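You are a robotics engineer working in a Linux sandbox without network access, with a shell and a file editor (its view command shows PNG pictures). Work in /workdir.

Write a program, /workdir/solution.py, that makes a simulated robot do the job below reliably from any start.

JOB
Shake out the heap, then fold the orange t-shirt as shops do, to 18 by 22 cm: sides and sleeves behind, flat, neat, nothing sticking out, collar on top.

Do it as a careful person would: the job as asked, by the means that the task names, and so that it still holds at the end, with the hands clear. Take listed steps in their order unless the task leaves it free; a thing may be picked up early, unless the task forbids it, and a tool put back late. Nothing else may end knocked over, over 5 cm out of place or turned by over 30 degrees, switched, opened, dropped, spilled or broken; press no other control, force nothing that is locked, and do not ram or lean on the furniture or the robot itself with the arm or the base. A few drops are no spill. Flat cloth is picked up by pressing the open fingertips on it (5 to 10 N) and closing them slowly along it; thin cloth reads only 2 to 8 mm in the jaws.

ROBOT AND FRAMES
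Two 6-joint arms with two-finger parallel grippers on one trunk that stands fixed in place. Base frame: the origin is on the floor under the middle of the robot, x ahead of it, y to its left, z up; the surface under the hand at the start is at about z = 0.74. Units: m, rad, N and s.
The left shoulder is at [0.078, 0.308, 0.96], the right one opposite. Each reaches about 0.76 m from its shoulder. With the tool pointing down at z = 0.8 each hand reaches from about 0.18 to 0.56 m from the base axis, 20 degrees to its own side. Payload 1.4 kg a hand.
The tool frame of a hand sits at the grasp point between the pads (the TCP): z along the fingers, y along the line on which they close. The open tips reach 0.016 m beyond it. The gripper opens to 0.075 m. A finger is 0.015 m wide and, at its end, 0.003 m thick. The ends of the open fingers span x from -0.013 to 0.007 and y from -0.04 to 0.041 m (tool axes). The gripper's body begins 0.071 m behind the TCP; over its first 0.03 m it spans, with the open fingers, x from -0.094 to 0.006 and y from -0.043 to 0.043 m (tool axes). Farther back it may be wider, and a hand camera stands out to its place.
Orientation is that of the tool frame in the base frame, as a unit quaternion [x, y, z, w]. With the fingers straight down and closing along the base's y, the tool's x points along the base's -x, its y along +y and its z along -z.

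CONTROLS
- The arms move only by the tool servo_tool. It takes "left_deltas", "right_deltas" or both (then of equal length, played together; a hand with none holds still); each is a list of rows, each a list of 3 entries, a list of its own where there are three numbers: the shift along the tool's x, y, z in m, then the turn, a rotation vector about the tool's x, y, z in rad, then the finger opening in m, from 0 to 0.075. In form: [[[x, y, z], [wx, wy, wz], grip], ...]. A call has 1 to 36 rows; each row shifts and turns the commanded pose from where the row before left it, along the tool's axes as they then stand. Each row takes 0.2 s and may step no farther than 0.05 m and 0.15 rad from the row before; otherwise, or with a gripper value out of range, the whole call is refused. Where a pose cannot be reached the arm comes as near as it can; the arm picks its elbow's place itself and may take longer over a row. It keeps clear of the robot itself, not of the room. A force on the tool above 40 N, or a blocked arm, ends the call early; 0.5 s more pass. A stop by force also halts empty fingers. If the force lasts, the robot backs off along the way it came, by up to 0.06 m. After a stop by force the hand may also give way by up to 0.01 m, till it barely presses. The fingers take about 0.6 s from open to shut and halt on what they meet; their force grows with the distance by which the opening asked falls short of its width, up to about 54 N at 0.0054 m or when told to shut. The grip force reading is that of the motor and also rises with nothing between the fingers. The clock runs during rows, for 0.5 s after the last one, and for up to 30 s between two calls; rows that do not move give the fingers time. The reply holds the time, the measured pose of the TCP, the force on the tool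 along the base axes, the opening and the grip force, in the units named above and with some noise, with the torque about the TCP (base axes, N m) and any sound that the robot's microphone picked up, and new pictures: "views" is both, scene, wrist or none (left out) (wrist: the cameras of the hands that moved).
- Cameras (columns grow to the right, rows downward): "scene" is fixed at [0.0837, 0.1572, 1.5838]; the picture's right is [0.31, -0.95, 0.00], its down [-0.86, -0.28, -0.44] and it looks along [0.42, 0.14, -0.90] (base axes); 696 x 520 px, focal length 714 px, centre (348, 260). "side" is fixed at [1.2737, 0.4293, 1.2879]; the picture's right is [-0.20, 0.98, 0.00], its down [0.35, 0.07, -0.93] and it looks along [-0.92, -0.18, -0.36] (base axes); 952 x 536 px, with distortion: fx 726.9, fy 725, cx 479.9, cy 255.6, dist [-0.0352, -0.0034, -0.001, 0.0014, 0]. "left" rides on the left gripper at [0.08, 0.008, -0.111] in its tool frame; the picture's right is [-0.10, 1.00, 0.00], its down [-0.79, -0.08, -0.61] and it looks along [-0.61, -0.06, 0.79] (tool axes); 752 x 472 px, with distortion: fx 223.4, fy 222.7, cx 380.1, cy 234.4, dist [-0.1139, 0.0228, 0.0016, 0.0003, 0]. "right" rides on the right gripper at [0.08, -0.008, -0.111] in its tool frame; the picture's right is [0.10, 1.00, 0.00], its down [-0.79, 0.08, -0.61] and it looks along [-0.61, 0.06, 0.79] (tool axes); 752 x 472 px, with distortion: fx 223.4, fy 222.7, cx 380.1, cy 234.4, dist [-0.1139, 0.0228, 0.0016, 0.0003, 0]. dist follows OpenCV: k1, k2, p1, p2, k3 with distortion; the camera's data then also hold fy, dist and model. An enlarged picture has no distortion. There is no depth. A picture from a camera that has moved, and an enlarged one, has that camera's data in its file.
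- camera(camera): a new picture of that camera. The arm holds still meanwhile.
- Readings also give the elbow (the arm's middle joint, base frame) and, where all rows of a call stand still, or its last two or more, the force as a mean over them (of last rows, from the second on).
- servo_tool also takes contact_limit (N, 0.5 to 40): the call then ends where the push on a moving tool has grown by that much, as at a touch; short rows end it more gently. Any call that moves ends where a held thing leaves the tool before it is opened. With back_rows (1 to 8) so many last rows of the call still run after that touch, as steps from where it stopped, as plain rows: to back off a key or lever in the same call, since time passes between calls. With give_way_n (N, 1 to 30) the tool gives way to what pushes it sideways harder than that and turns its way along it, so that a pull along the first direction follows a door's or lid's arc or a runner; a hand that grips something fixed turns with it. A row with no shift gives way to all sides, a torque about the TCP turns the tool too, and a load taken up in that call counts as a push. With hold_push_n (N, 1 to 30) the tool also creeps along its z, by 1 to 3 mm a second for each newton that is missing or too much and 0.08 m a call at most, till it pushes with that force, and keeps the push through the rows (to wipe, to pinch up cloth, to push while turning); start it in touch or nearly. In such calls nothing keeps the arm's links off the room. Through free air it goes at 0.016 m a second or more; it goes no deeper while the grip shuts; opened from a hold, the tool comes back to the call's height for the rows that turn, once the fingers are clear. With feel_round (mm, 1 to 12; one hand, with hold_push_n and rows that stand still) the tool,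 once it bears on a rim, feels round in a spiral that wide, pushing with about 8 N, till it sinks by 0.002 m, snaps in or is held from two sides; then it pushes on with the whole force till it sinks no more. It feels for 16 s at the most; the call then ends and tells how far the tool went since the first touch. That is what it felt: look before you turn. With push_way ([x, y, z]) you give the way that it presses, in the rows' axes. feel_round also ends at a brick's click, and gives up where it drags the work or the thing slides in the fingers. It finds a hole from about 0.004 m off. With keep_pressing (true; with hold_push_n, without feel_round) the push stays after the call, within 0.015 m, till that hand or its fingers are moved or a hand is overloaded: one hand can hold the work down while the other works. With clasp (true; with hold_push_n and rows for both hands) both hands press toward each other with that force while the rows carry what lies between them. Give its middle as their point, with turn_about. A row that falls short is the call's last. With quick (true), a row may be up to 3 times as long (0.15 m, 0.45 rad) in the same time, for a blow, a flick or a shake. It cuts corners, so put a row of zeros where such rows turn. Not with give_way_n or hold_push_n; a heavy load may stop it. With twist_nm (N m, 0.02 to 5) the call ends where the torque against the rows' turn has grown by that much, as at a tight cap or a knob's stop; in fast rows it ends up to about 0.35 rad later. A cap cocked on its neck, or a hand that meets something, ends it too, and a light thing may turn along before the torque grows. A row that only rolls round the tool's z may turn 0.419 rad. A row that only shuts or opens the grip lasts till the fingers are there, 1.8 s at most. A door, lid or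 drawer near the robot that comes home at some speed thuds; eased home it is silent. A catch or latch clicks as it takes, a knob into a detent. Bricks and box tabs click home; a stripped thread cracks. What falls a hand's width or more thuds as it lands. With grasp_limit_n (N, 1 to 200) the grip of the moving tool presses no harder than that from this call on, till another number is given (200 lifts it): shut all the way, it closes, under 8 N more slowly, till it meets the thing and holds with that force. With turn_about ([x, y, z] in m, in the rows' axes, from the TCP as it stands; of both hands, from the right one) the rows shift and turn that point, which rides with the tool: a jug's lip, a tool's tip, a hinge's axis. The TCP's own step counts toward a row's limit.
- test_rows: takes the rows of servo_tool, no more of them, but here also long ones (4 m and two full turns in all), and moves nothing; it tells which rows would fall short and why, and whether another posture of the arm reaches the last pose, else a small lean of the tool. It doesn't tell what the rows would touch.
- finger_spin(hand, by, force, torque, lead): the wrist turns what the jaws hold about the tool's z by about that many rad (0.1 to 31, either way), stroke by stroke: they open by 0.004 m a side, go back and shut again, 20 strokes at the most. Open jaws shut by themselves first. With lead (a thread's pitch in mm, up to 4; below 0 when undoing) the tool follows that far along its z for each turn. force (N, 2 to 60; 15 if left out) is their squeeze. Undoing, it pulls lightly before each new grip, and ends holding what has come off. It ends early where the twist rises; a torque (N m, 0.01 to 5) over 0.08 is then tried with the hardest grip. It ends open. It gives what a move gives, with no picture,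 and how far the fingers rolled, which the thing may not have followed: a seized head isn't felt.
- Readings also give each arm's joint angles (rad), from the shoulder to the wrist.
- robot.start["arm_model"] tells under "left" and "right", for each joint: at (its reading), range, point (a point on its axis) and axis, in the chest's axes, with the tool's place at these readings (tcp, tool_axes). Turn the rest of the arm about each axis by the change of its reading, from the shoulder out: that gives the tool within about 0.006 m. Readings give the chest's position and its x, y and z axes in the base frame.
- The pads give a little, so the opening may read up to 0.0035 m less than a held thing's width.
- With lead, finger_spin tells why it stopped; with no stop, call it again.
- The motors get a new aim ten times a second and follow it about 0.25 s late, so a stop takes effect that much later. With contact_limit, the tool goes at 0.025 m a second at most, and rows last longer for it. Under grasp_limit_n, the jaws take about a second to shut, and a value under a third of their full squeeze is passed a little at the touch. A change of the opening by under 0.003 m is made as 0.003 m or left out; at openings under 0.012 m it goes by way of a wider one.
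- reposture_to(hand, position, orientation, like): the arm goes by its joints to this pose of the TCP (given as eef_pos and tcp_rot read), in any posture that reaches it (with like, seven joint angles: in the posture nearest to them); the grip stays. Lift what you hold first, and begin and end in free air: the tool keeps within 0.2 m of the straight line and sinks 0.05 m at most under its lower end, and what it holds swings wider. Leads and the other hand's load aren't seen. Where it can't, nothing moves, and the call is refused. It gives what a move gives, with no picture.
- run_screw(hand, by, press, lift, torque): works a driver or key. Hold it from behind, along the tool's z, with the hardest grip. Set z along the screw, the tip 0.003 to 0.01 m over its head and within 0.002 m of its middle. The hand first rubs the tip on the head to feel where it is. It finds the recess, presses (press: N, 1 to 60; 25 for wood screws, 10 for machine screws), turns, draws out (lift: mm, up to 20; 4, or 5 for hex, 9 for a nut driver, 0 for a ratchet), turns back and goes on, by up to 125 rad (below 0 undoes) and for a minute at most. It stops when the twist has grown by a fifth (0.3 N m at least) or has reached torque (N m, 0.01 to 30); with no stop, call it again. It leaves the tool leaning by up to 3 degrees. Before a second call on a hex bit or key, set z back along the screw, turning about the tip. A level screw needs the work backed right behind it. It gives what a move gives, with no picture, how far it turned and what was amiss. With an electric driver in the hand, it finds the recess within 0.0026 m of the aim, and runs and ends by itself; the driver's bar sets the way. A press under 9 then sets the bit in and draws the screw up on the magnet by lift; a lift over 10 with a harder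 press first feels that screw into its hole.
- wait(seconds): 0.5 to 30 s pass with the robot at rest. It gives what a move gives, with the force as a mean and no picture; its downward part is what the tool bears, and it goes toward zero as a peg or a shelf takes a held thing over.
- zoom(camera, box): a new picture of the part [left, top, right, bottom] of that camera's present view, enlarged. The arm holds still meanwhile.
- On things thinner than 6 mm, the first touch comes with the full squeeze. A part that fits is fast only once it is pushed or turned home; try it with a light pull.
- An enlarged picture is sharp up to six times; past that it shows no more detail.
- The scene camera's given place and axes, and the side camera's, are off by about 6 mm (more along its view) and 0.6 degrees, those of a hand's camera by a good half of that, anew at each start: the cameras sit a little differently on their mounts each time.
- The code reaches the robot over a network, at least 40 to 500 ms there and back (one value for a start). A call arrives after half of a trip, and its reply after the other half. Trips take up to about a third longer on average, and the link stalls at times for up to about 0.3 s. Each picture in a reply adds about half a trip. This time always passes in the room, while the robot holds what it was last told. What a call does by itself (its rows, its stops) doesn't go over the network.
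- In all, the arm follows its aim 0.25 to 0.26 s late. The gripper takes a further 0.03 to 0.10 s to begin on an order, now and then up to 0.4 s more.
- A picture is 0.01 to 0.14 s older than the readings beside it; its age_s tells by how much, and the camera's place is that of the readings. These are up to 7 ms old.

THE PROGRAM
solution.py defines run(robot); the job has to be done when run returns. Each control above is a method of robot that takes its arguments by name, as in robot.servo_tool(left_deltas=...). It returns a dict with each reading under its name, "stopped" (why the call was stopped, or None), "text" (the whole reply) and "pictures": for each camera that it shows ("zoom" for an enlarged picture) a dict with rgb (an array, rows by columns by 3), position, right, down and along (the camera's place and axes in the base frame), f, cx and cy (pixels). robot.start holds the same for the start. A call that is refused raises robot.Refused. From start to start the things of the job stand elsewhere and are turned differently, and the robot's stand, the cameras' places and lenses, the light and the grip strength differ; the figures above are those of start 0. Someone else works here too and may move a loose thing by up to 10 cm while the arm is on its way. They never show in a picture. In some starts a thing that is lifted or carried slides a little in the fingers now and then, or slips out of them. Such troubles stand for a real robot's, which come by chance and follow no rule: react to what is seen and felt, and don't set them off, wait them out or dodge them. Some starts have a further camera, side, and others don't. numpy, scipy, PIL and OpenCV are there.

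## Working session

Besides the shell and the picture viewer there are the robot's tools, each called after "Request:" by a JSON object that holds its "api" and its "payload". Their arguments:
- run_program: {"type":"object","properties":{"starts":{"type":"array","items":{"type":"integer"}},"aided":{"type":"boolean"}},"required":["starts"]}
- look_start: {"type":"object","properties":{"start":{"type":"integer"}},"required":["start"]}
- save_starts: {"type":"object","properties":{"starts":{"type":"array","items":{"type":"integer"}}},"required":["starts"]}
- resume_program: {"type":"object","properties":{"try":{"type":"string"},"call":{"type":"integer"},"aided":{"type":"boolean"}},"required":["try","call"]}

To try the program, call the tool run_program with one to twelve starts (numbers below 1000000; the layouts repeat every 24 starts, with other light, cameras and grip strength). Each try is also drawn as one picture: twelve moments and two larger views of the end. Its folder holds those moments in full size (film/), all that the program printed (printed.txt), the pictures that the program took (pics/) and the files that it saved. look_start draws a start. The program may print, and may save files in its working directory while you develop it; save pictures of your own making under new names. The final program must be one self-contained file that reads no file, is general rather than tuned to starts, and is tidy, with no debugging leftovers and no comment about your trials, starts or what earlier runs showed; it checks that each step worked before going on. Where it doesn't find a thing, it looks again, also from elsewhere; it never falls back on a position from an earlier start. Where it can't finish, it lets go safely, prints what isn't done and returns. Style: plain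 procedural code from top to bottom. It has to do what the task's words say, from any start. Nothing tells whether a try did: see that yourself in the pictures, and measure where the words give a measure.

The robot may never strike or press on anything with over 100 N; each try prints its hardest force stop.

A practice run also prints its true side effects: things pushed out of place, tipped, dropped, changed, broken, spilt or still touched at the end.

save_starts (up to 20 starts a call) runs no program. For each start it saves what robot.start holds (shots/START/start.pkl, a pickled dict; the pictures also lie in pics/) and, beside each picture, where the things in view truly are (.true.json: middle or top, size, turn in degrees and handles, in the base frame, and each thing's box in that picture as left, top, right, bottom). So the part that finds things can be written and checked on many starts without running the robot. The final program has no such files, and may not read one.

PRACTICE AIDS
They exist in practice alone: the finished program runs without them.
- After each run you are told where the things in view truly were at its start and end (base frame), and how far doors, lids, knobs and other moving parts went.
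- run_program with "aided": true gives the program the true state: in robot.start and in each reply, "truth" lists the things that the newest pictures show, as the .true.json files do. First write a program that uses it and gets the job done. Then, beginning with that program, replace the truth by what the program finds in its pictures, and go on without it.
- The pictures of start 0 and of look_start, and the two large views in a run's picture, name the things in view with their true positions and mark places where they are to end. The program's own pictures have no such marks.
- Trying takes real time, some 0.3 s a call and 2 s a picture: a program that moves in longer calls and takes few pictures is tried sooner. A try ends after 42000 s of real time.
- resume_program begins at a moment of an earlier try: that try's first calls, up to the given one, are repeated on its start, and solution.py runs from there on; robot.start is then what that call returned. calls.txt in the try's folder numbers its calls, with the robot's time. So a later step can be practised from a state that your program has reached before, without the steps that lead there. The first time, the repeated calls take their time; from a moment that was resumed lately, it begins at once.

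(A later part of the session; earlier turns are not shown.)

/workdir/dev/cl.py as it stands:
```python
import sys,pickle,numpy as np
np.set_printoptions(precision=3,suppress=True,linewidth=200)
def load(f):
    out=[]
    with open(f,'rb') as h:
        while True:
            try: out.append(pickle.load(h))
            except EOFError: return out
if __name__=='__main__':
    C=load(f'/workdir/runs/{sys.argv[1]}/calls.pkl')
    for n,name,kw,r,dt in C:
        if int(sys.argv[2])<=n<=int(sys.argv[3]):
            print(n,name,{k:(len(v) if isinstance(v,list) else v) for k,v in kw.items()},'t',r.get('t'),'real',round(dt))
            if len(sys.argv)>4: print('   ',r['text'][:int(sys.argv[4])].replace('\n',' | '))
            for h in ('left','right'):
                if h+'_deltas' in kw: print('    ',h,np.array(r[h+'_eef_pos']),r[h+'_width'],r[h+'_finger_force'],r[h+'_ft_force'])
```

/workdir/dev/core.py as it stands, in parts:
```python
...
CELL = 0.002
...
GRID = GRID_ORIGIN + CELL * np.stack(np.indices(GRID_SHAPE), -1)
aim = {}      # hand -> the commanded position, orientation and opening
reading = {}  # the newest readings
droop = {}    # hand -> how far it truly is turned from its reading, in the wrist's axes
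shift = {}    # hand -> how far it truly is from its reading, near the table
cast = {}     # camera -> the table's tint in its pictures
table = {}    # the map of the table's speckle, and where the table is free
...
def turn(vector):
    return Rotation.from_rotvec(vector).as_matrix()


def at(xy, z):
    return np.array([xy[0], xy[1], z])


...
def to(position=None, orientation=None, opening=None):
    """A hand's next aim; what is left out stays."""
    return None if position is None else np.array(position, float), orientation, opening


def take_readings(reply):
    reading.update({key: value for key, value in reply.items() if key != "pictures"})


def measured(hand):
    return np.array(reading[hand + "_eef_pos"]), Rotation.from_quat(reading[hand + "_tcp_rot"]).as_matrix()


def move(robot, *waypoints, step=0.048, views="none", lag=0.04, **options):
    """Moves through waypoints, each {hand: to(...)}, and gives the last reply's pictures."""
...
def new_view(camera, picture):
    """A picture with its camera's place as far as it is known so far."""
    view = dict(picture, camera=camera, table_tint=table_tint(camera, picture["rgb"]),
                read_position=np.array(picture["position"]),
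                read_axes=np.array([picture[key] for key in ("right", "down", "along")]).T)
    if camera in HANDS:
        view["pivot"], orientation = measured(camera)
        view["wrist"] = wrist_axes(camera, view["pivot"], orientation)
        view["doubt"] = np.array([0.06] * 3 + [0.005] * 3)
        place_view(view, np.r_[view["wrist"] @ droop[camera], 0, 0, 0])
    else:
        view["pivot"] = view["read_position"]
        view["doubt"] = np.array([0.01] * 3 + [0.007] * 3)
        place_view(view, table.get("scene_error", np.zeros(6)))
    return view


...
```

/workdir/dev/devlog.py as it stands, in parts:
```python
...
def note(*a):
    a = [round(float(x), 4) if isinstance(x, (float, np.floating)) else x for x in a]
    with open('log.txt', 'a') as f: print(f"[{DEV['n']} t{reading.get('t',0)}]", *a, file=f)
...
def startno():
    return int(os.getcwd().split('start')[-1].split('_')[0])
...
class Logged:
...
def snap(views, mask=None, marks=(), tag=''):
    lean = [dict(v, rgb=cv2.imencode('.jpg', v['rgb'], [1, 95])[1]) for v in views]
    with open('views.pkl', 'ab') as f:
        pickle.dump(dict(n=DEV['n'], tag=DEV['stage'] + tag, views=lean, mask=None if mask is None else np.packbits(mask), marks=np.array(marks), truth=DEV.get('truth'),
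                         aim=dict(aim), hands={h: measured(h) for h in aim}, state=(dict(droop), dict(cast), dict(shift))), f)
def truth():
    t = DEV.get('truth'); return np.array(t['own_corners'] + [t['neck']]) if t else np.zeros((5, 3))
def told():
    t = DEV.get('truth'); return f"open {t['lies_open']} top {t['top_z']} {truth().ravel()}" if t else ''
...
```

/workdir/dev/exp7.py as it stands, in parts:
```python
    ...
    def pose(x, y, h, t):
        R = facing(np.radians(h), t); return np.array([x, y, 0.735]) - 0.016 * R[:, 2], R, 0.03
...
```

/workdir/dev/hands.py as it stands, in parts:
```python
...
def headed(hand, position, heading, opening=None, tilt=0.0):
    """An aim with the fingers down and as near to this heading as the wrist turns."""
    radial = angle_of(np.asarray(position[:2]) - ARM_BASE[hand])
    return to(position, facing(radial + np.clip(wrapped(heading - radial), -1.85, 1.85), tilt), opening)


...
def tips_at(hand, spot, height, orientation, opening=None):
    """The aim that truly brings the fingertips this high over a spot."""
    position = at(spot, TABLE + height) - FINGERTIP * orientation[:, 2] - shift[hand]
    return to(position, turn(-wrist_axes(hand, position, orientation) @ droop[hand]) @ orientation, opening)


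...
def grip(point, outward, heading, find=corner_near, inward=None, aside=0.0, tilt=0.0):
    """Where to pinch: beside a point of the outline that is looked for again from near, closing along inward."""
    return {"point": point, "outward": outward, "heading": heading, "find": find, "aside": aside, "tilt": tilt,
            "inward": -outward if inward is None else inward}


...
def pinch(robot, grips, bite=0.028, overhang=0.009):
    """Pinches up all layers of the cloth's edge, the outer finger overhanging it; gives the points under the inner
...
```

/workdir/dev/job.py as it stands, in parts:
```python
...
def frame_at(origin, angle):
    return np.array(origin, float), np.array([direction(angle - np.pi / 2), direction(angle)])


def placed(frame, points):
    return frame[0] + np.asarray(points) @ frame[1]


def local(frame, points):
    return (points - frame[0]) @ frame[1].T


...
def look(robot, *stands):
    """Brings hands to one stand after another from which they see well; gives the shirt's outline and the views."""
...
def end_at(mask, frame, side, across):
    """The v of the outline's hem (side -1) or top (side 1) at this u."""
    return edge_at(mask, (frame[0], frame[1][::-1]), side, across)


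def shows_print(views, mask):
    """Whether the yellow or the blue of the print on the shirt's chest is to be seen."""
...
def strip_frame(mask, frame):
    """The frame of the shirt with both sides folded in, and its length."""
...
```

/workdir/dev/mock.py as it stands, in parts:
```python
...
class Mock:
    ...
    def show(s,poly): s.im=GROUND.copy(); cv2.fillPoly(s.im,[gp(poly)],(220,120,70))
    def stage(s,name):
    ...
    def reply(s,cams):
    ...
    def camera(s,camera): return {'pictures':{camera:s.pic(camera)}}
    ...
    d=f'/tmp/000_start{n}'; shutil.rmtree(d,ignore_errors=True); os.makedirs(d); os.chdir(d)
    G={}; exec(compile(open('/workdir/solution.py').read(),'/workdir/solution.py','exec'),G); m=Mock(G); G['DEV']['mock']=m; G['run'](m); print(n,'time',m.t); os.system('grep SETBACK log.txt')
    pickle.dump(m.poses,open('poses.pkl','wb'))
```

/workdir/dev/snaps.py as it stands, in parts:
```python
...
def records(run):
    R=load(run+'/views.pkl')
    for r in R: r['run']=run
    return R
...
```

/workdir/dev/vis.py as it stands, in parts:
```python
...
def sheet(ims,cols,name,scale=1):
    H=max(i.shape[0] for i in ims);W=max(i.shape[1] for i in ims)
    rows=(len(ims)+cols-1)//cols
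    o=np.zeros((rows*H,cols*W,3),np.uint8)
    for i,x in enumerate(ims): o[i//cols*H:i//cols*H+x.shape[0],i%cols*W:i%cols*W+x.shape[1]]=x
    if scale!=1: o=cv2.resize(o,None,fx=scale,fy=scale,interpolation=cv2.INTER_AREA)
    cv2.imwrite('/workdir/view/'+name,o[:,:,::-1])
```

View /workdir/view/a.png

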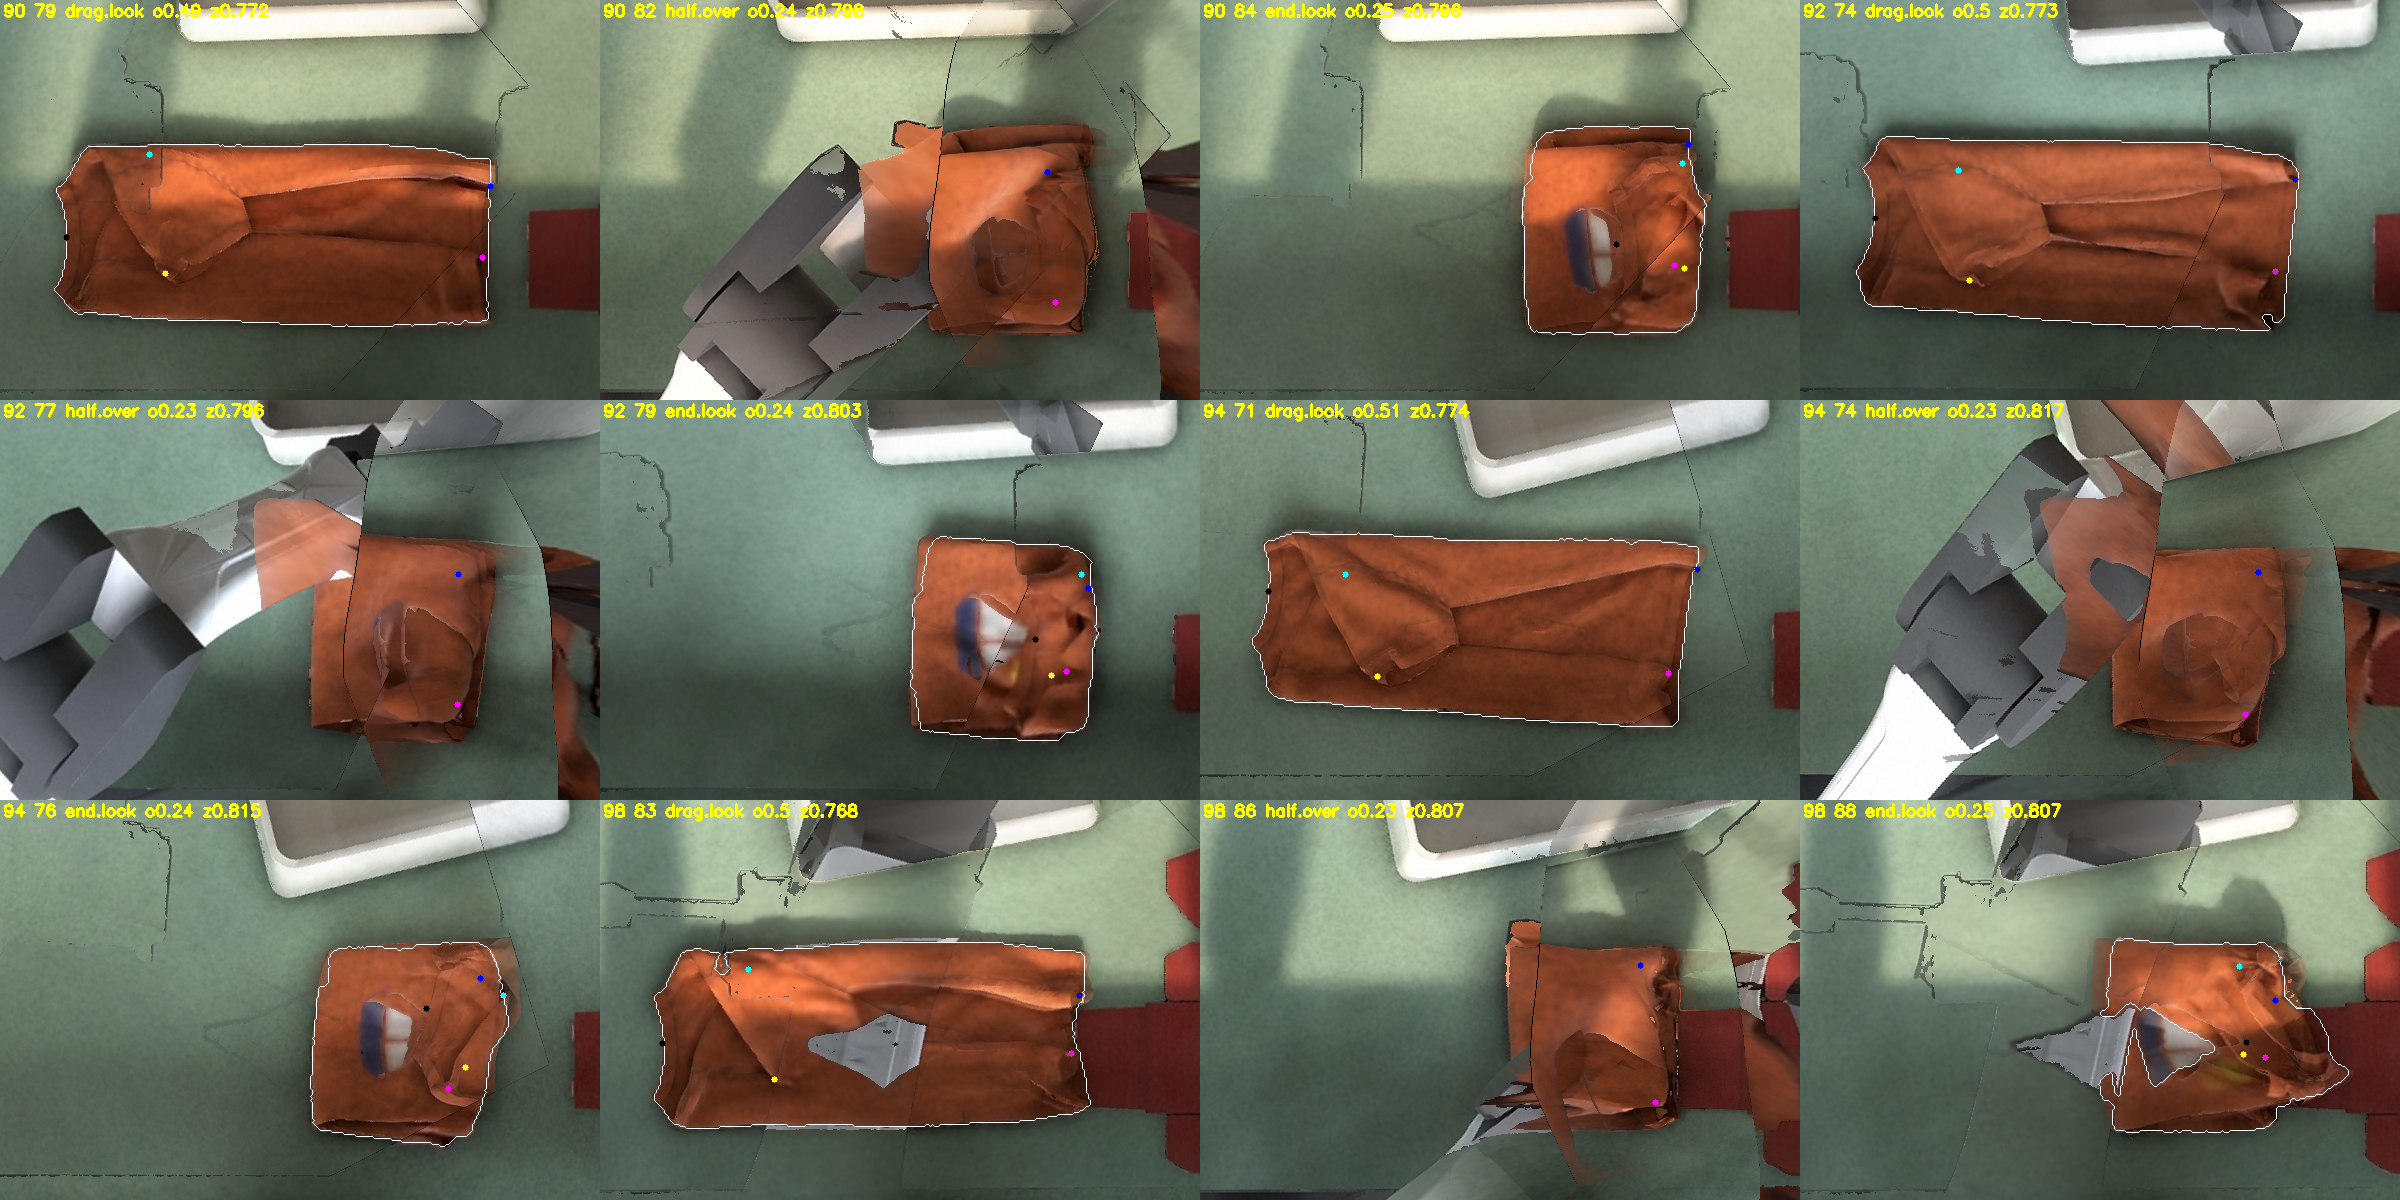

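View /workdir/view/b.png

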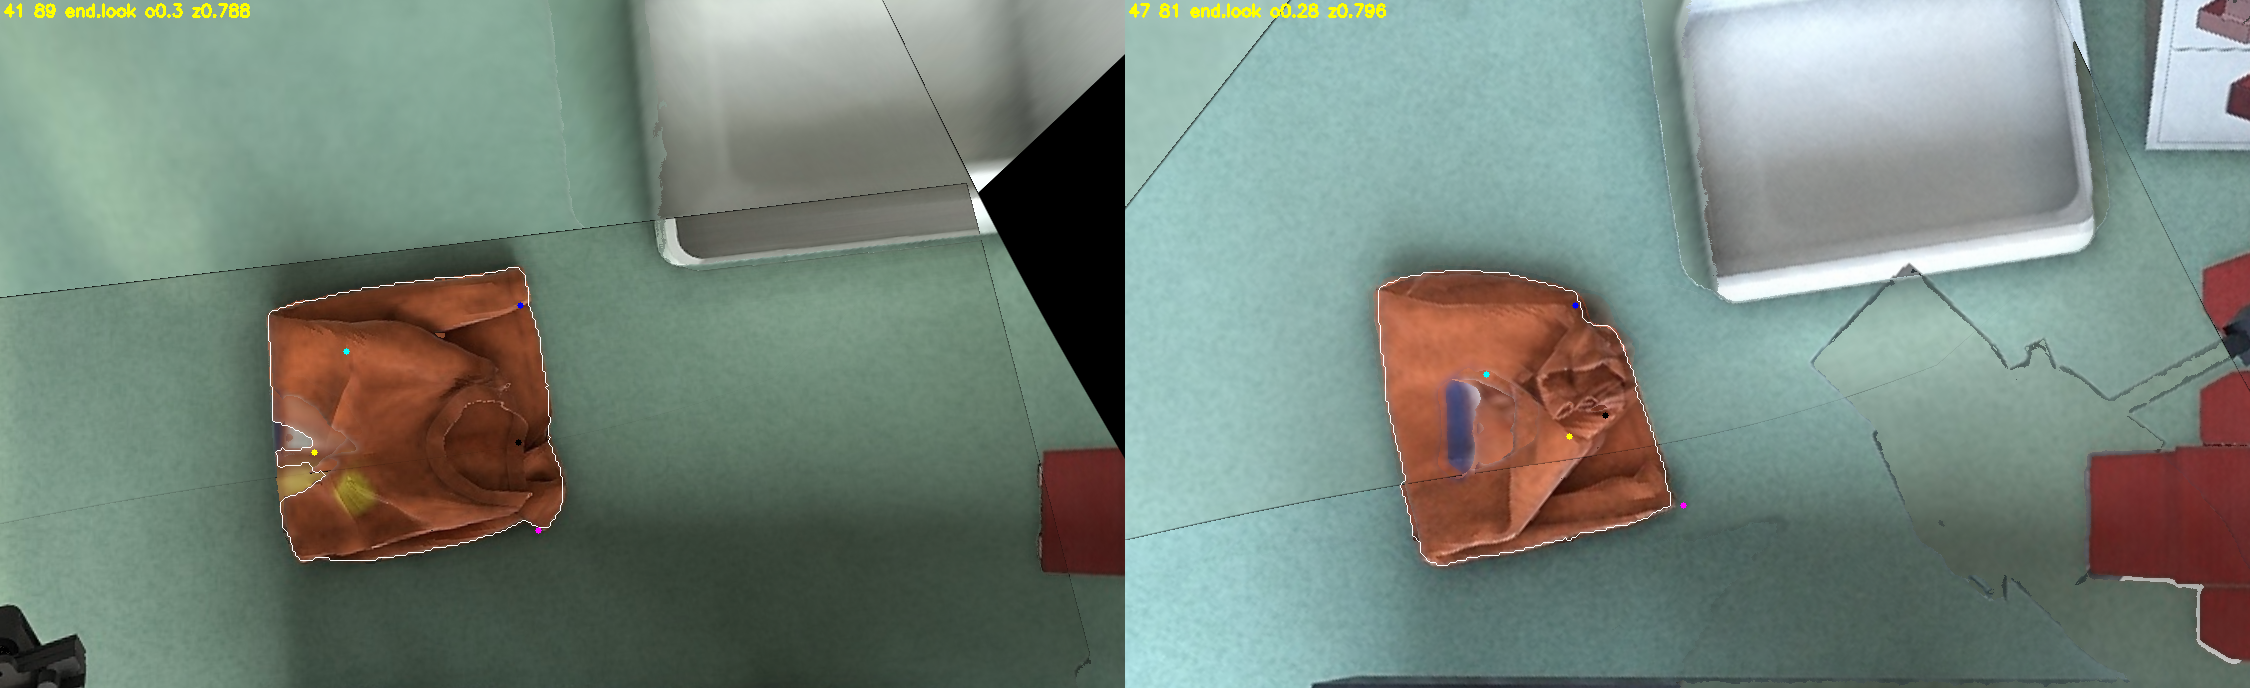

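View /workdir/runs/017_start90/film.png

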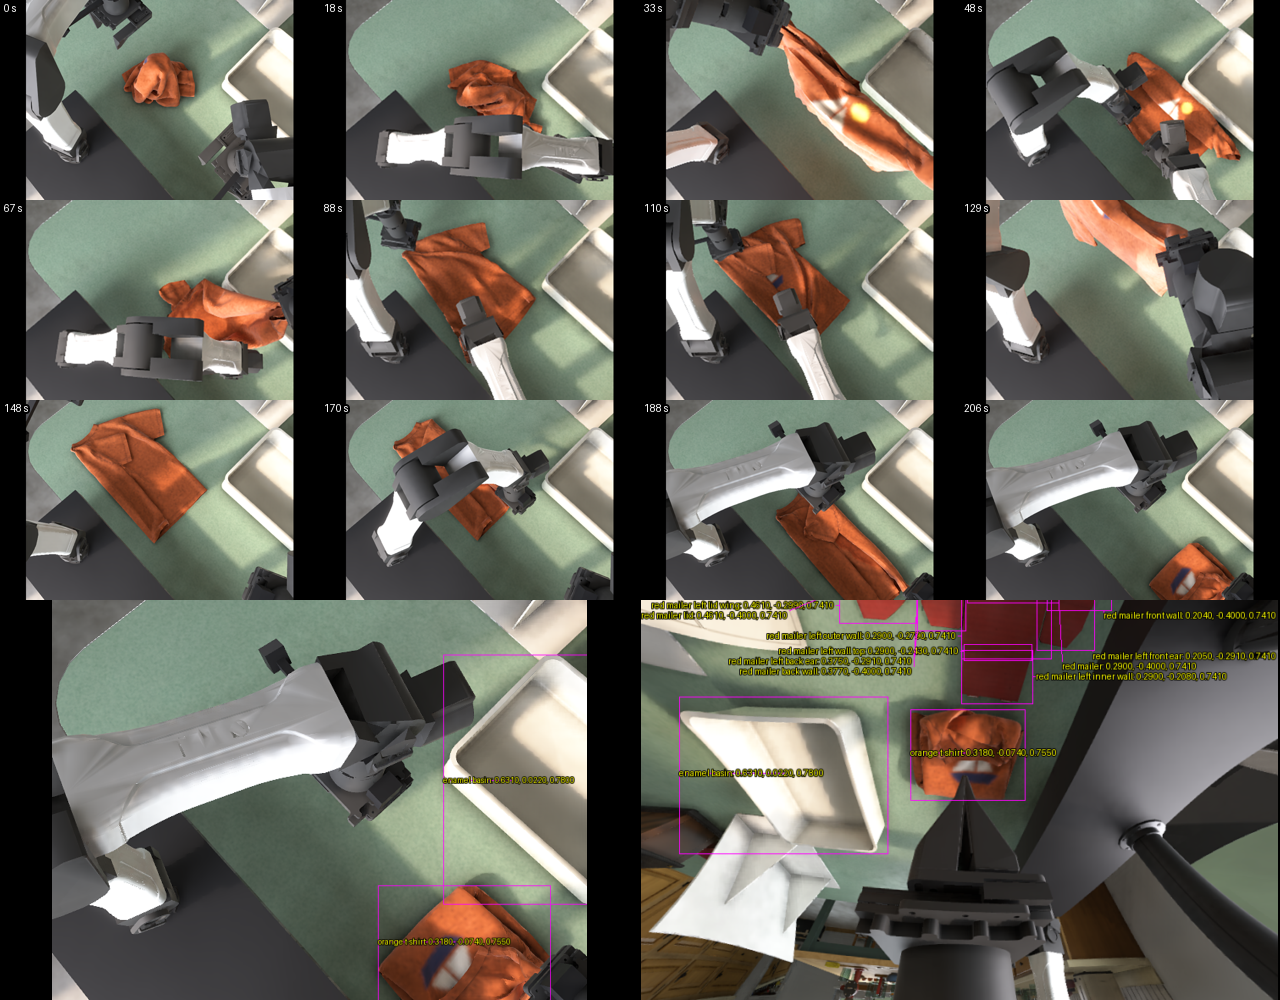

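```bash
cd /workdir/runs; for n in 89 90 91 92 94 96 98 99; do echo == $n; grep -E "\] (far|tuck|drag|nudge) look|strip" 017_start$n/log.txt | cut -c1-90; done; sed -n 70,85p 017_start90/calls.txt | cut -c1-200; nproc; free -g; which gcc cc g++ clang; python -c "import numba" ; grep -n "fold_in_half" -A16 ../dev/job10.py | head -40; ls ../dev
```

```text
== 89
[73 t182.5] far look [68, 104, 0, 67, 108] area 0.0753 open 0.49 top 0.769 [0.411 0.159 0.
[73 t182.5] strip [0.337 0.154] 90 0.4218
[78 t196.8] drag look [0, 39, 61] area 0.032 open 0.5 top 0.769 [ 0.388 -0.14   0.745  0.2
[78 t196.8] strip [ 0.4   -0.034] 106 0.3359
== 90
[68 t162.4] far look [80, 113, 0, 90, 81] area 0.0788 open 0.52 top 0.767 [0.412 0.184 0.7
[74 t174.6] tuck look [84, 115, 0, 88, 79] area 0.0767 open 0.51 top 0.769 [0.387 0.185 0.
[74 t174.6] strip [0.332 0.188] 90 0.4204
[79 t187.7] drag look [0, 79, 66] area 0.0749 open 0.49 top 0.772 [ 0.364 -0.14   0.757  0
[79 t187.7] strip [ 0.313 -0.134] 89 0.4212
== 91
[67 t154.8] far look [75, 108, 0, 79, 75] area 0.0799 open 0.52 top 0.777 [0.442 0.176 0.7
[73 t168.0] tuck look [77, 93, 0, 79, 81] area 0.0762 open 0.5 top 0.776 [0.376 0.178 0.76
[73 t168.0] strip [0.329 0.174] 91 0.427
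[78 t180.8] drag look [0, 43, 113] area 0.0739 open 0.49 top 0.777 [ 0.375 -0.128  0.754  
[78 t180.8] strip [ 0.328 -0.139] 96 0.4287
[83 t190.2] nudge look [0, 44, 114] area 0.0753 open 0.51 top 0.777 [ 0.38  -0.127  0.753 
[83 t190.2] strip [ 0.325 -0.136] 93 0.4326
== 92
[63 t162.8] far look [91, 103, 0, 99, 109] area 0.0794 open 0.52 top 0.77 [0.426 0.132 0.7
[69 t178.0] tuck look [95, 103, 0, 101, 111] area 0.077 open 0.51 top 0.77 [0.402 0.132 0.
[69 t178.0] strip [0.354 0.136] 91 0.4223
[74 t191.9] drag look [0, 74, 75] area 0.0761 open 0.5 top 0.773 [ 0.371 -0.145  0.753  0.
[74 t191.9] strip [ 0.31  -0.138] 87 0.4235
== 94
[66 t178.1] far look [82, 91, 0, 89, 106] area 0.0769 open 0.51 top 0.775 [0.411 0.146 0.7
[66 t178.1] strip [0.335 0.154] 90 0.4182
[71 t192.4] drag look [0, 59, 71] area 0.0753 open 0.51 top 0.774 [ 0.381 -0.147  0.751  0
[71 t192.4] strip [ 0.314 -0.13 ] 87 0.4137
== 96
[59 t130.7] far look [73, 76, 0, 76, 76] area 0.0786 open 0.52 top 0.773 [0.446 0.144 0.75
[65 t144.1] tuck look [76, 74, 0, 81, 82] area 0.0743 open 0.5 top 0.771 [0.382 0.144 0.74
[65 t144.1] strip [0.327 0.132] 90 0.4201
[70 t156.5] drag look [0, 62, 67] area 0.0725 open 0.49 top 0.772 [ 0.371 -0.128  0.75   0
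[70 t156.5] strip [ 0.325 -0.122] 90 0.4076
== 98
[72 t193.1] far look [57, 73, 0, 69, 72] area 0.0819 open 0.54 top 0.767 [0.459 0.195 0.75
[78 t213.6] tuck look [59, 73, 0, 67, 79] area 0.0771 open 0.5 top 0.769 [0.387 0.198 0.76
[78 t213.6] strip [0.346 0.2  ] 91 0.4206
[83 t228.2] drag look [0, 36, 59] area 0.0752 open 0.5 top 0.768 [ 0.355 -0.129  0.767  0.
[83 t228.2] strip [ 0.318 -0.12 ] 91 0.4111
== 99
[59 t158.9] far look [62, 87, 0, 63, 80] area 0.08 open 0.53 top 0.774 [0.443 0.199 0.757 
[65 t174.0] tuck look [72, 89, 0, 66, 79] area 0.0766 open 0.5 top 0.774 [0.416 0.2   0.75
[65 t174.0] strip [0.347 0.2  ] 94 0.4228
[70 t188.9] drag look [0, 30, 59] area 0.0754 open 0.49 top 0.774 [ 0.383 -0.148  0.756  0
[70 t188.9] strip [ 0.309 -0.12 ] 90 0.4059
70 167.9 s servo_tool
71 169.7 s servo_tool
72 171.0 s servo_tool
73 173.0 s servo_tool
74 174.6 s servo_tool
75 177.2 s servo_tool
76 180.3 s servo_tool
77 183.3 s servo_tool
78 185.7 s servo_tool
79 187.7 s servo_tool
80 190.4 s servo_tool
81 193.8 s servo_tool
82 197.9 s servo_tool
83 204.1 s servo_tool
84 206.1 s servo_tool
2
               total        used        free      shared  buff/cache   available
Mem:               3           0           3           0           0           3
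Swap:              0           0           0
ba1.pkl
ba11.pkl
ba16.pkl
ba2.pkl
ba20.pkl
ba3.pkl
ba6.pkl
ba7.pkl
c1.py
c2.py
c3.py
c3_1.txt
c3_11.txt
c3_16.txt
c3_20.txt
c3_3.txt
c3_6.txt
c3_7.txt
c4.py
c5.py
calib0.py
cl.py
col.py
core.py
core14.py
core15.py
core16.py
core5.py
devlog.py
exp2.py
exp3.py
exp4.py
exp5.py
exp6.py
exp7.py
exp8a.py
hands.py
hands14.py
hands15.py
hands16.py
hands6.py
hi.py
hp.py
job.py
job14.py
job15.py
job16.py
kin.py
lib0.py
mock.py
pr.py
sn.py
snaps.py
t1.py
t10.py
t11.py
t2.py
t3.py
t4.py
t5.py
t6.py
t7.py
t8.py
t9.py
vis.pywhich: no gcc in (/usr/local/sbin:/usr/local/bin:/usr/sbin:/usr/bin:/sbin:/bin)
which: no cc in (/usr/local/sbin:/usr/local/bin:/usr/sbin:/usr/bin:/sbin:/bin)
which: no g++ in (/usr/local/sbin:/usr/local/bin:/usr/sbin:/usr/bin:/sbin:/bin)
which: no clang in (/usr/local/sbin:/usr/local/bin:/usr/sbin:/usr/bin:/sbin:/bin)
Traceback (most recent call last):
  File "<string>", line 1, in <module>
    import numba
ModuleNotFoundError: No module named 'numba'
grep: ../dev/job10.py: No such file or directory
```

```bash
cd /workdir/dev; cp job.py job17.py; cp hands.py hands17.py; cp core.py core17.py
cat > exp9.py <<'E'


def resume(robot, src):
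    take_readings(robot.start)
    table.update(pickle.load(open(f'/workdir/runs/{src}/table.pkl', 'rb')))
    recs = []
    with open(f'/workdir/runs/{src}/views.pkl', 'rb') as h:
        while True:
            try: recs.append(pickle.load(h))
            except EOFError: break
    rec = min((r for r in recs if r['tag'].endswith('.look')), key=lambda r: np.linalg.norm(r['hands']['left'][0] - measured('left')[0]) + np.linalg.norm(np.array(r['truth']['own_corners']) - [x for x in robot.start['truth'] if 'shirt' in x['name']][0]['own_corners']))
    note('resumed', rec['n'], rec['tag'])
    aim.update(rec['aim']); droop.update(rec['state'][0]); cast.update(rec['state'][1]); shift.update(rec['state'][2])
    mask = np.unpackbits(rec['mask'])[:400 * 660].reshape(400, 660) > 0
    return mask, frame_at(GRID[mask].mean(0) - (0, 0.21), np.pi / 2)


def peek(robot, tag, cameras=('right', 'scene')):
    views = []
    for c in cameras:
        r = robot.camera(camera=c)
        views.append(new_view(c, r['pictures'][c]))
    snap(views, None, truth(), '.peek' + tag); note('  peek', tag, measured('left')[0], reading['left_width'], told())


def half_one(robot, mask, frame, length, bite=0.028, lean=1.0, arch=1.0, landing=0.04, u0=0.0, short=0.0, overhang=0.009):
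    stage('half')
    across, along = frame[1]
    neck = placed(frame, (u0, end_at(mask, frame, 1, u0)))
    start, stance = pinch(robot, {'left': grip(neck, along, 0.0, edge_near)}, bite, overhang)['left']
    u, v = local(frame, start); note('held', u, v, length)
    radius = v - length / 2
    ways = []
    for angle in np.linspace(0.45, np.pi, 9):
        theta = lean * np.clip((angle - 0.6) / 2.0, 0, 1)
        spot = placed(frame, (u, length / 2 + radius * np.cos(angle) + short * angle / np.pi))
        ways.append({'left': tips_at('left', spot, arch * radius * np.sin(angle) + landing * angle / np.pi, turn(at(across, 0) * theta) @ stance)})
    move(robot, dict(ways[0], right=headed('right', (0.33, -0.08, 0.93), 1.57, 0.0, 0.5)), *ways[1:4], step=0.04); peek(robot, '1', ('right',))
    move(robot, *ways[4:7], step=0.04); peek(robot, '2', ('right',))
    move(robot, *ways[7:], step=0.03); peek(robot, '3', ('right',))
    move(robot, {'left': to(opening=0.02)}, {'left': to(aim['left'][0] + at(-0.025 * along, 0.008), None, 0.035)}, {'left': to(aim['left'][0] + at(-0.04 * along, 0.06))}, lag=0.06)


def end_look(robot, y):
    stage('end')
    mask, views = look(robot, {"left": headed("left", (0.33, y + 0.2, 0.98), -1.3, 0.0), "right": headed("right", (0.33, y - 0.24, 0.95), 1.57, 0.0, 0.3)})
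    size = np.array(cv2.minAreaRect(np.argwhere(mask).astype(np.float32))[1]) * CELL; note('END', size, mask.sum() * CELL ** 2 / size.prod(), shows_print(views, mask), told())


def run(robot):
    robot = Logged(robot); n = startno()
    mask, frame = resume(robot, f'017_start{n}')
    frame, length = strip_frame(mask, frame)
    V = {90: dict(), 96: dict(lean=0.0), 92: dict(bite=0.05), 94: dict(bite=0.05, lean=0.5, arch=0.6)}[n]; note(V)
    half_one(robot, mask, frame, length, **V)
    end_look(robot, frame[0][1] + 0.1)
E
cat core.py hands.py job.py devlog.py exp9.py > ../solution.py
cat > mockr.py <<'E'
"""dry run of a resume experiment: mockr.py start call [tryno]"""
import sys,os,shutil,pickle,numpy as np
from mock import *
from cl import load
n,call=sys.argv[1],int(sys.argv[2]); tr=sys.argv[3] if len(sys.argv)>3 else '000'
src=sys.argv[4] if len(sys.argv)>4 else '017'
d=f'/tmp/{tr}_start{n}'; shutil.rmtree(d,ignore_errors=True); os.makedirs(d); os.chdir(d)
G={}; exec(compile(open('/workdir/solution.py').read(),'/workdir/solution.py','exec'),G); m=Mock(G)
rec=[r for r in load(f'/workdir/runs/{src}_start{n}/views.pkl') if r['n']==call][-1]
for h in m.pose: m.pose[h]=list(rec['aim'][h])
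mask=np.unpackbits(rec['mask'])[:400*660].reshape(400,660)
c=max(cv2.findContours(mask,cv2.RETR_EXTERNAL,cv2.CHAIN_APPROX_SIMPLE)[0],key=len)[:,0]
m.show(G['GRID'][c[:,1],c[:,0]]); m.name='half'
m.start=m.reply([]); m.start['truth']=[rec['truth']]
old=G['resume']
def res(*a):
    out=old(*a); G['cast'].clear(); G['table'].pop('scene_error')
    for h in G['droop']: G['droop'][h]=np.zeros(3)
    return out
G['resume']=res
G['run'](m); print('time',m.t); os.system('cut -c1-150 log.txt')
E
python mockr.py 90 74; python mockr.py 92 69 | head -3;  python mockr.py 94 66 | head -3;  python mockr.py 96 65 | head -3
```

```text
[0 t0] resumed 74 tuck.look
[0 t0]   profile [-0.005  0.425] [-0.091 -0.091 -0.091 -0.09  -0.09  -0.087 -0.085  0.089  0.093  0.093  0.09   0.088  0.087  0.085]
[0 t0] strip [0.331 0.188] 90 0.4204
[0 t0] {}
[1 t2.1]   pinch left [0.329 0.604] moved [-0.027  3.93 ] agreed 0.0 shift [0. 0. 0.]
[2 t4.2]   closed left bite 0.028 0.009 head 0 tilt 0.04 off 0 lag [0. 0. 0.] 0 w 0.004 50.0
[2 t4.2] held 0.0 0.3921 0.4204
[4 t7.1]   peek 1 [0.331 0.412 0.954] 0.004 open 0.9 top 0.75 [0. 0. 0. 0. 0. 0. 0. 0. 0. 0. 0. 0. 0. 0. 0.]
[6 t9.0]   peek 2 [0.332 0.243 0.894] 0.004 open 0.9 top 0.75 [0. 0. 0. 0. 0. 0. 0. 0. 0. 0. 0. 0. 0. 0. 0.]
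[8 t10.5]   peek 3 [0.332 0.203 0.789] 0.004 open 0.9 top 0.75 [0. 0. 0. 0. 0. 0. 0. 0. 0. 0. 0. 0. 0. 0. 0.]
[10 t14.1] end look [0, 0, 0] area 0.0748 open 0.9 top 0.75 [0. 0. 0. 0. 0. 0. 0. 0. 0. 0. 0. 0. 0. 0. 0.]
[10 t14.1]   print [np.int64(0), np.int64(0), np.int64(0)]
[10 t14.1] END [0.432 0.184] 0.9408 False open 0.9 top 0.75 [0. 0. 0. 0. 0. 0. 0. 0. 0. 0. 0. 0. 0. 0. 0.]
time 14.1
[0 t0] resumed 69 tuck.look
[0 t0]   profile [-0.005  0.424] [-0.092 -0.093 -0.092 -0.09  -0.089 -0.088 -0.086  0.084  0.093  0.096  0.094  0.089  0.086  0.086]
[0 t0] strip [0.354 0.136] 91 0.4223
[0 t0] resumed 66 far.look
[0 t0]   profile [-0.004  0.424] [-0.097 -0.095 -0.093 -0.089 -0.088 -0.088 -0.086  0.101  0.095  0.091  0.085  0.084  0.084  0.084]
[0 t0] strip [0.335 0.154] 90 0.4182
[0 t0] resumed 65 tuck.look
[0 t0]   profile [-0.004  0.42 ] [-0.086 -0.092 -0.094 -0.093 -0.091 -0.089 -0.086  0.088  0.092  0.092  0.091  0.087  0.086  0.086]
[0 t0] strip [0.328 0.132] 90 0.4203Exception ignored on flushing sys.stdout:
BrokenPipeError: [Errno 32] Broken pipe
Exception ignored on flushing sys.stdout:
BrokenPipeError: [Errno 32] Broken pipe
Exception ignored on flushing sys.stdout:
BrokenPipeError: [Errno 32] Broken pipe
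```

Request:
{"api": "resume_program", "payload": {"try": "017_start96", "call": 65, "aided": true}}

```text
start 96: the program ran to its end; ended at 159 s after 10 calls; force stops 0; side effects: none; picture: runs/018_start96/film.png
truly, at the start (base frame, m): orange t-shirt middle [0.417, 0.351, 0.772], its own corners (two of the hem, then the upper outer ends) [[0.496, 0.355, 0.741], [0.424, 0.346, 0.741], [0.368, 0.449, 0.741], [0.472, 0.274, 0.741]], the middle of its top edge [0.333, 0.373, 0.745], 20% lying open; red mailer left inner wall middle [0.34, -0.158, 0.741], turned to 0.0 degrees (shut 90.0, open 0.0); red mailer left wall top middle [0.34, -0.193, 0.741], turned to 0.0 degrees (shut 90.0, open 0.0); red mailer left outer wall middle [0.34, -0.229, 0.741], turned to -0.0 degrees (shut 90.0, open 0.0); red mailer left front ear middle [0.255, -0.241, 0.741], turned to -0.0 degrees (shut 90.0, open 0.0); red mailer left back ear middle [0.425, -0.241, 0.741], turned to 0.0 degrees (shut 90.0, open 0.0); red mailer left lid wing middle [0.511, -0.249, 0.741], turned to 0.0 degrees (shut 90.0, open 0.0); enamel basin middle [0.654, 0.015, 0.78], turned -88.0 degrees
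truly, at the end (base frame, m): orange t-shirt middle [0.336, 0.255, 0.759], its own corners (two of the hem, then the upper outer ends) [[0.383, 0.153, 0.747], [0.307, 0.159, 0.757], [0.351, 0.177, 0.757], [0.352, 0.238, 0.745]], the middle of its top edge [0.337, 0.189, 0.772], 28% lying open; red mailer left inner wall middle [0.34, -0.158, 0.741], turned to 0.0 degrees (shut 90.0, open 0.0); red mailer left wall top middle [0.34, -0.193, 0.741], turned to 0.0 degrees (shut 90.0, open 0.0); red mailer left outer wall middle [0.34, -0.229, 0.741], turned to -0.0 degrees (shut 90.0, open 0.0); red mailer left front ear middle [0.255, -0.241, 0.741], turned to -0.0 degrees (shut 90.0, open 0.0); red mailer left back ear middle [0.425, -0.241, 0.741], turned to 0.0 degrees (shut 90.0, open 0.0); red mailer left lid wing middle [0.511, -0.249, 0.741], turned to 0.0 degrees (shut 90.0, open 0.0); enamel basin middle [0.654, 0.015, 0.78], turned -88.0 degrees; red mailer middle [0.34, -0.35, 0.741], turned -90.0 degrees; red mailer front wall middle [0.254, -0.35, 0.741], turned to 0.0 degrees (shut 90.0, open 0.0); red mailer back wall middle [0.427, -0.35, 0.741], turned to -0.0 degrees (shut 90.0, open 0.0); red mailer lid middle [0.511, -0.35, 0.741], turned to -0.0 degrees (shut 90.0, open 0.0)
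truly, parts that move: red mailer left inner wall turns from 90 (shut) to 0 (open) degrees: 0 at the start, 0 to 0 on the way, 0 at the end; red mailer left wall top turns from 90 (shut) to 0 (open) degrees: 0 at the start, 0 to 0 on the way, 0 at the end; red mailer left outer wall turns from 90 (shut) to 0 (open) degrees: -0 at the start, -0 to -0 on the way, -0 at the end; red mailer left front ear turns from 90 (shut) to 0 (open) degrees: -0 at the start, -0 to -0 on the way, -0 at the end; red mailer left back ear turns from 90 (shut) to 0 (open) degrees: 0 at the start, 0 to 0 on the way, 0 at the end; red mailer left lid wing turns from 90 (shut) to 0 (open) degrees: 0 at the start, 0 to 0 on the way, 0 at the end; red mailer front wall turns from 90 (shut) to 0 (open) degrees: 0 at the start, 0 to 0 on the way, 0 at the end; red mailer back wall turns from 90 (shut) to 0 (open) degrees: -0 at the start, -0 to -0 on the way, -0 at the end
```

Request:
{"api": "resume_program", "payload": {"try": "017_start90", "call": 74, "aided": true}}

```text
start 90: the program crashed; ended at 188 s after 10 calls; force stops 0; side effects: none; picture: runs/019_start90/film.png
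truly, at the start (base frame, m): orange t-shirt middle [0.373, 0.319, 0.772], its own corners (two of the hem, then the upper outer ends) [[0.294, 0.315, 0.741], [0.366, 0.324, 0.741], [0.422, 0.221, 0.741], [0.318, 0.396, 0.741]], the middle of its top edge [0.457, 0.297, 0.745], 21% lying open; red mailer left inner wall middle [0.29, -0.208, 0.741], turned to 0.0 degrees (shut 90.0, open 0.0); red mailer left wall top middle [0.29, -0.243, 0.741], turned to 0.0 degrees (shut 90.0, open 0.0); red mailer left outer wall middle [0.29, -0.279, 0.741], turned to -0.0 degrees (shut 90.0, open 0.0); red mailer left front ear middle [0.205, -0.291, 0.741], turned to -0.0 degrees (shut 90.0, open 0.0); red mailer left back ear middle [0.375, -0.291, 0.741], turned to 0.0 degrees (shut 90.0, open 0.0); enamel basin middle [0.631, 0.022, 0.78], turned -88.0 degrees; red mailer left lid wing middle [0.461, -0.299, 0.741], turned to 0.0 degrees (shut 90.0, open 0.0)
truly, at the end (base frame, m): orange t-shirt middle [0.335, 0.315, 0.755], its own corners (two of the hem, then the upper outer ends) [[0.407, 0.193, 0.759], [0.311, 0.199, 0.752], [0.391, 0.327, 0.777], [0.303, 0.337, 0.749]], the middle of its top edge [0.319, 0.204, 0.762], 28% lying open; red mailer left inner wall middle [0.29, -0.208, 0.741], turned to 0.0 degrees (shut 90.0, open 0.0); red mailer left wall top middle [0.29, -0.243, 0.741], turned to 0.0 degrees (shut 90.0, open 0.0); red mailer left outer wall middle [0.29, -0.279, 0.741], turned to -0.0 degrees (shut 90.0, open 0.0); red mailer left back ear middle [0.375, -0.291, 0.741], turned to 0.0 degrees (shut 90.0, open 0.0); red mailer left front ear middle [0.205, -0.291, 0.741], turned to -0.0 degrees (shut 90.0, open 0.0); red mailer left lid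 wing middle [0.461, -0.299, 0.741], turned to 0.0 degrees (shut 90.0, open 0.0); enamel basin middle [0.631, 0.022, 0.78], turned -88.0 degrees; red mailer middle [0.29, -0.4, 0.741], turned -90.0 degrees; red mailer back wall middle [0.377, -0.4, 0.741], turned to -0.0 degrees (shut 90.0, open 0.0); red mailer front wall middle [0.204, -0.4, 0.741], turned to 0.0 degrees (shut 90.0, open 0.0); red mailer lid middle [0.461, -0.4, 0.741], turned to -0.0 degrees (shut 90.0, open 0.0)
truly, parts that move: red mailer left inner wall turns from 90 (shut) to 0 (open) degrees: 0 at the start, 0 to 0 on the way, 0 at the end; red mailer left wall top turns from 90 (shut) to 0 (open) degrees: 0 at the start, 0 to 0 on the way, 0 at the end; red mailer left outer wall turns from 90 (shut) to 0 (open) degrees: -0 at the start, -0 to -0 on the way, -0 at the end; red mailer left front ear turns from 90 (shut) to 0 (open) degrees: -0 at the start, -0 to -0 on the way, -0 at the end; red mailer left back ear turns from 90 (shut) to 0 (open) degrees: 0 at the start, 0 to 0 on the way, 0 at the end; red mailer left lid wing turns from 90 (shut) to 0 (open) degrees: 0 at the start, 0 to 0 on the way, 0 at the end; red mailer back wall turns from 90 (shut) to 0 (open) degrees: -0 at the start, -0 to -0 on the way, -0 at the end; red mailer front wall turns from 90 (shut) to 0 (open) degrees: 0 at the start, 0 to 0 on the way, 0 at the end
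Traceback (most recent call last):
  File "solution.py", line 1234, in run
    end_look(robot, frame[0][1] + 0.1)
    ~~~~~~~~^^^^^^^^^^^^^^^^^^^^^^^^^^
  File "solution.py", line 1224, in end_look
    mask, views = look(robot, {"left": headed("left", (0.33, y + 0.2, 0.98), -1.3, 0.0), "right": headed("right", (0.33, y - 0.24, 0.95), 1.57, 0.0, 0.3)})
                  ~~~~^^^^^^^^^^^^^^^^^^^^^^^^^^^^^^^^^^^^^^^^^^^^^^^^^^^^^^^^^^^^^^^^^^^^^^^^^^^^^^^^^^^^^^^^^^^^^^^^^^^^^^^^^^^^^^^^^^^^^^^^^^^^^^^^^^^^^
  File "solution.py", line 683, in look
    views += views_of(move(robot, *ways, poses, poses, views="both" if poses is stands[-1] else "wrist", **BRISK))
                      ~~~~^^^^^^^^^^^^^^^^^^^^^^^^^^^^^^^^^^^^^^^^^^^^^^^^^^^^^^^^^^^^^^^^^^^^^^^^^^^^^^^^^^^^^^^
  File "solution.py", line 161, in move
    raise Setback(reply["stopped"] or "a hand fell short of its aim")
<run_path>.Setback: a hand fell short of its aim
```

```bash
cd /workdir/runs; ls -la --time-style=full-iso 018_start96 019_start90 | cut -c30-; cat 018_start96/log.txt 019_start90/log.txt | cut -c1-260
cd ../dev; cat > raw.py <<'E'
"""usage: raw.py out cols runglob tagregex [cameraregex] [scale] : raw pictures of snaps"""
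import sys,glob,re,cv2,numpy as np
from snaps import records,views
from vis import sheet
ims=[]
for run in sorted(glob.glob('/workdir/runs/'+sys.argv[3])):
    for r in records(run):
        if re.search(sys.argv[4],r['tag']):
            for v in views(r):
                if re.search(sys.argv[5] if len(sys.argv)>5 else '',v['camera']):
                    im=np.ascontiguousarray(v['rgb']); cv2.putText(im,f"{run.split('/')[-1]} {r['n']} {r['tag']} {v['camera']}",(3,16),0,0.55,(255,255,0),2); ims.append(im)
sheet(ims,int(sys.argv[2]),sys.argv[1],float(sys.argv[6]) if len(sys.argv)>6 else 1)
E
python raw.py a.png 3 '01[89]_*' 'peek|end'
```

```text
4096 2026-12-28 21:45:03.546097503 +0000 .
4096 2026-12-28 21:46:18.158100230 +0000 ..
6459 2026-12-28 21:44:42.186096722 +0000 calls.pkl
1579 1970-01-01 00:00:00.000000000 +0000 calls.txt
4096 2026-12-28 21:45:03.538097503 +0000 film
5140 1970-01-01 00:00:00.000000000 +0000 film.png
1331 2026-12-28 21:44:42.424391626 +0000 log.txt
4096 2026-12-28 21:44:42.145049942 +0000 pics
   0 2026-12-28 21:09:59.976208879 +0000 printed.txt
0514 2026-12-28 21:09:59.466888009 +0000 solution.py
2782 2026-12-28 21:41:58.394090736 +0000 start.pkl
3048 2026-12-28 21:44:42.386096730 +0000 views.pkl



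4096 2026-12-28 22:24:59.050185057 +0000 .
4096 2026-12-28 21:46:18.158100230 +0000 ..
6891 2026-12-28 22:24:29.178183965 +0000 calls.pkl
1782 1970-01-01 00:00:00.000000000 +0000 calls.txt
4096 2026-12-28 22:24:59.042185057 +0000 film
5675 1970-01-01 00:00:00.000000000 +0000 film.png
 962 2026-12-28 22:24:29.178183965 +0000 log.txt
4096 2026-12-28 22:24:29.143600206 +0000 pics
1155 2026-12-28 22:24:29.178183965 +0000 printed.txt
0514 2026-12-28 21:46:18.165100339 +0000 solution.py
2281 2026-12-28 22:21:06.679634674 +0000 start.pkl
2228 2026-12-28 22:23:57.618182812 +0000 views.pkl
[0 t144.1] resumed 65 tuck.look
[0 t144.1]   profile [-0.004  0.42 ] [-0.086 -0.092 -0.094 -0.093 -0.091 -0.089 -0.086  0.088  0.092  0.092  0.091  0.087  0.086  0.086]
[0 t144.1] strip [0.328 0.132] 90 0.4203
[0 t144.1] {'lean': 0.0}
[1 t146.2]   pinch left [0.326 0.54 ] moved [-0.003  0.459] agreed 72.0 shift [ 2.201 -3.567  2.44 ]
[2 t149.3]   closed left bite 0.028 0.009 head 0 tilt 0.04 off 0 lag [-0.683 -0.269 17.819] 8.8 w 0.0019 53.8
[2 t149.3] held 0.0 0.3801 0.4203
[4 t152.2]   peek 1 [0.325 0.368 0.938] 0.0019 open 0.34 top 0.931 [0.38  0.15  0.748 0.308 0.159 0.757 0.382 0.37  0.863 0.322 0.302 0.806 0.327 0.368 0.92 ]
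[6 t154.1]   peek 2 [0.326 0.216 0.892] 0.0019 open 0.28 top 0.889 [0.382 0.152 0.747 0.308 0.159 0.757 0.361 0.179 0.807 0.352 0.238 0.745 0.329 0.22  0.874]
[8 t155.8]   peek 3 [0.328 0.18  0.795] 0.0019 open 0.28 top 0.812 [0.383 0.153 0.747 0.308 0.159 0.758 0.35  0.177 0.756 0.352 0.238 0.744 0.333 0.185 0.777]
[10 t159.3] end look [0, 96, 94] area 0.0379 open 0.28 top 0.811 [0.383 0.153 0.747 0.307 0.159 0.757 0.351 0.177 0.757 0.352 0.238 0.745 0.337 0.189 0.772]
[10 t159.3]   print [np.int64(76), np.int64(0), np.int64(203)]
[10 t159.3] END [0.228 0.192] 0.8649 True open 0.28 top 0.811 [0.383 0.153 0.747 0.307 0.159 0.757 0.351 0.177 0.757 0.352 0.238 0.745 0.337 0.189 0.772]
[0 t174.6] resumed 74 tuck.look
[0 t174.6]   profile [-0.005  0.425] [-0.091 -0.091 -0.091 -0.09  -0.09  -0.087 -0.085  0.089  0.093  0.093  0.09   0.088  0.087  0.085]
[0 t174.6] strip [0.331 0.188] 90 0.4204
[0 t174.6] {}
[1 t176.7]   pinch left [0.329 0.604] moved [-0.027  3.944] agreed 38.0 shift [ 5.    -5.843 -0.62 ]
[2 t179.7]   closed left bite 0.028 0.009 head 0 tilt 0.04 off 0 lag [ 1.264 -0.851 16.849] 8.1 w 0.002 46.8
[2 t179.7] held 0.0 0.3921 0.4204
[4 t182.4]   peek 1 [0.327 0.416 0.952] 0.002 open 0.33 top 0.947 [0.405 0.193 0.758 0.311 0.199 0.751 0.383 0.415 0.818 0.296 0.381 0.779 0.315 0.418 0.947]
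[6 t184.3]   peek 2 [0.324 0.248 0.894] 0.0017 open 0.29 top 0.891 [0.407 0.193 0.759 0.311 0.199 0.752 0.384 0.339 0.797 0.303 0.337 0.748 0.314 0.252 0.891]
[8 t185.8]   peek 3 [0.327 0.207 0.791] 0.0017 open 0.28 top 0.79 [0.406 0.193 0.759 0.311 0.199 0.751 0.391 0.327 0.777 0.303 0.337 0.749 0.318 0.214 0.788]
[10 t187.5] SHORT 
```

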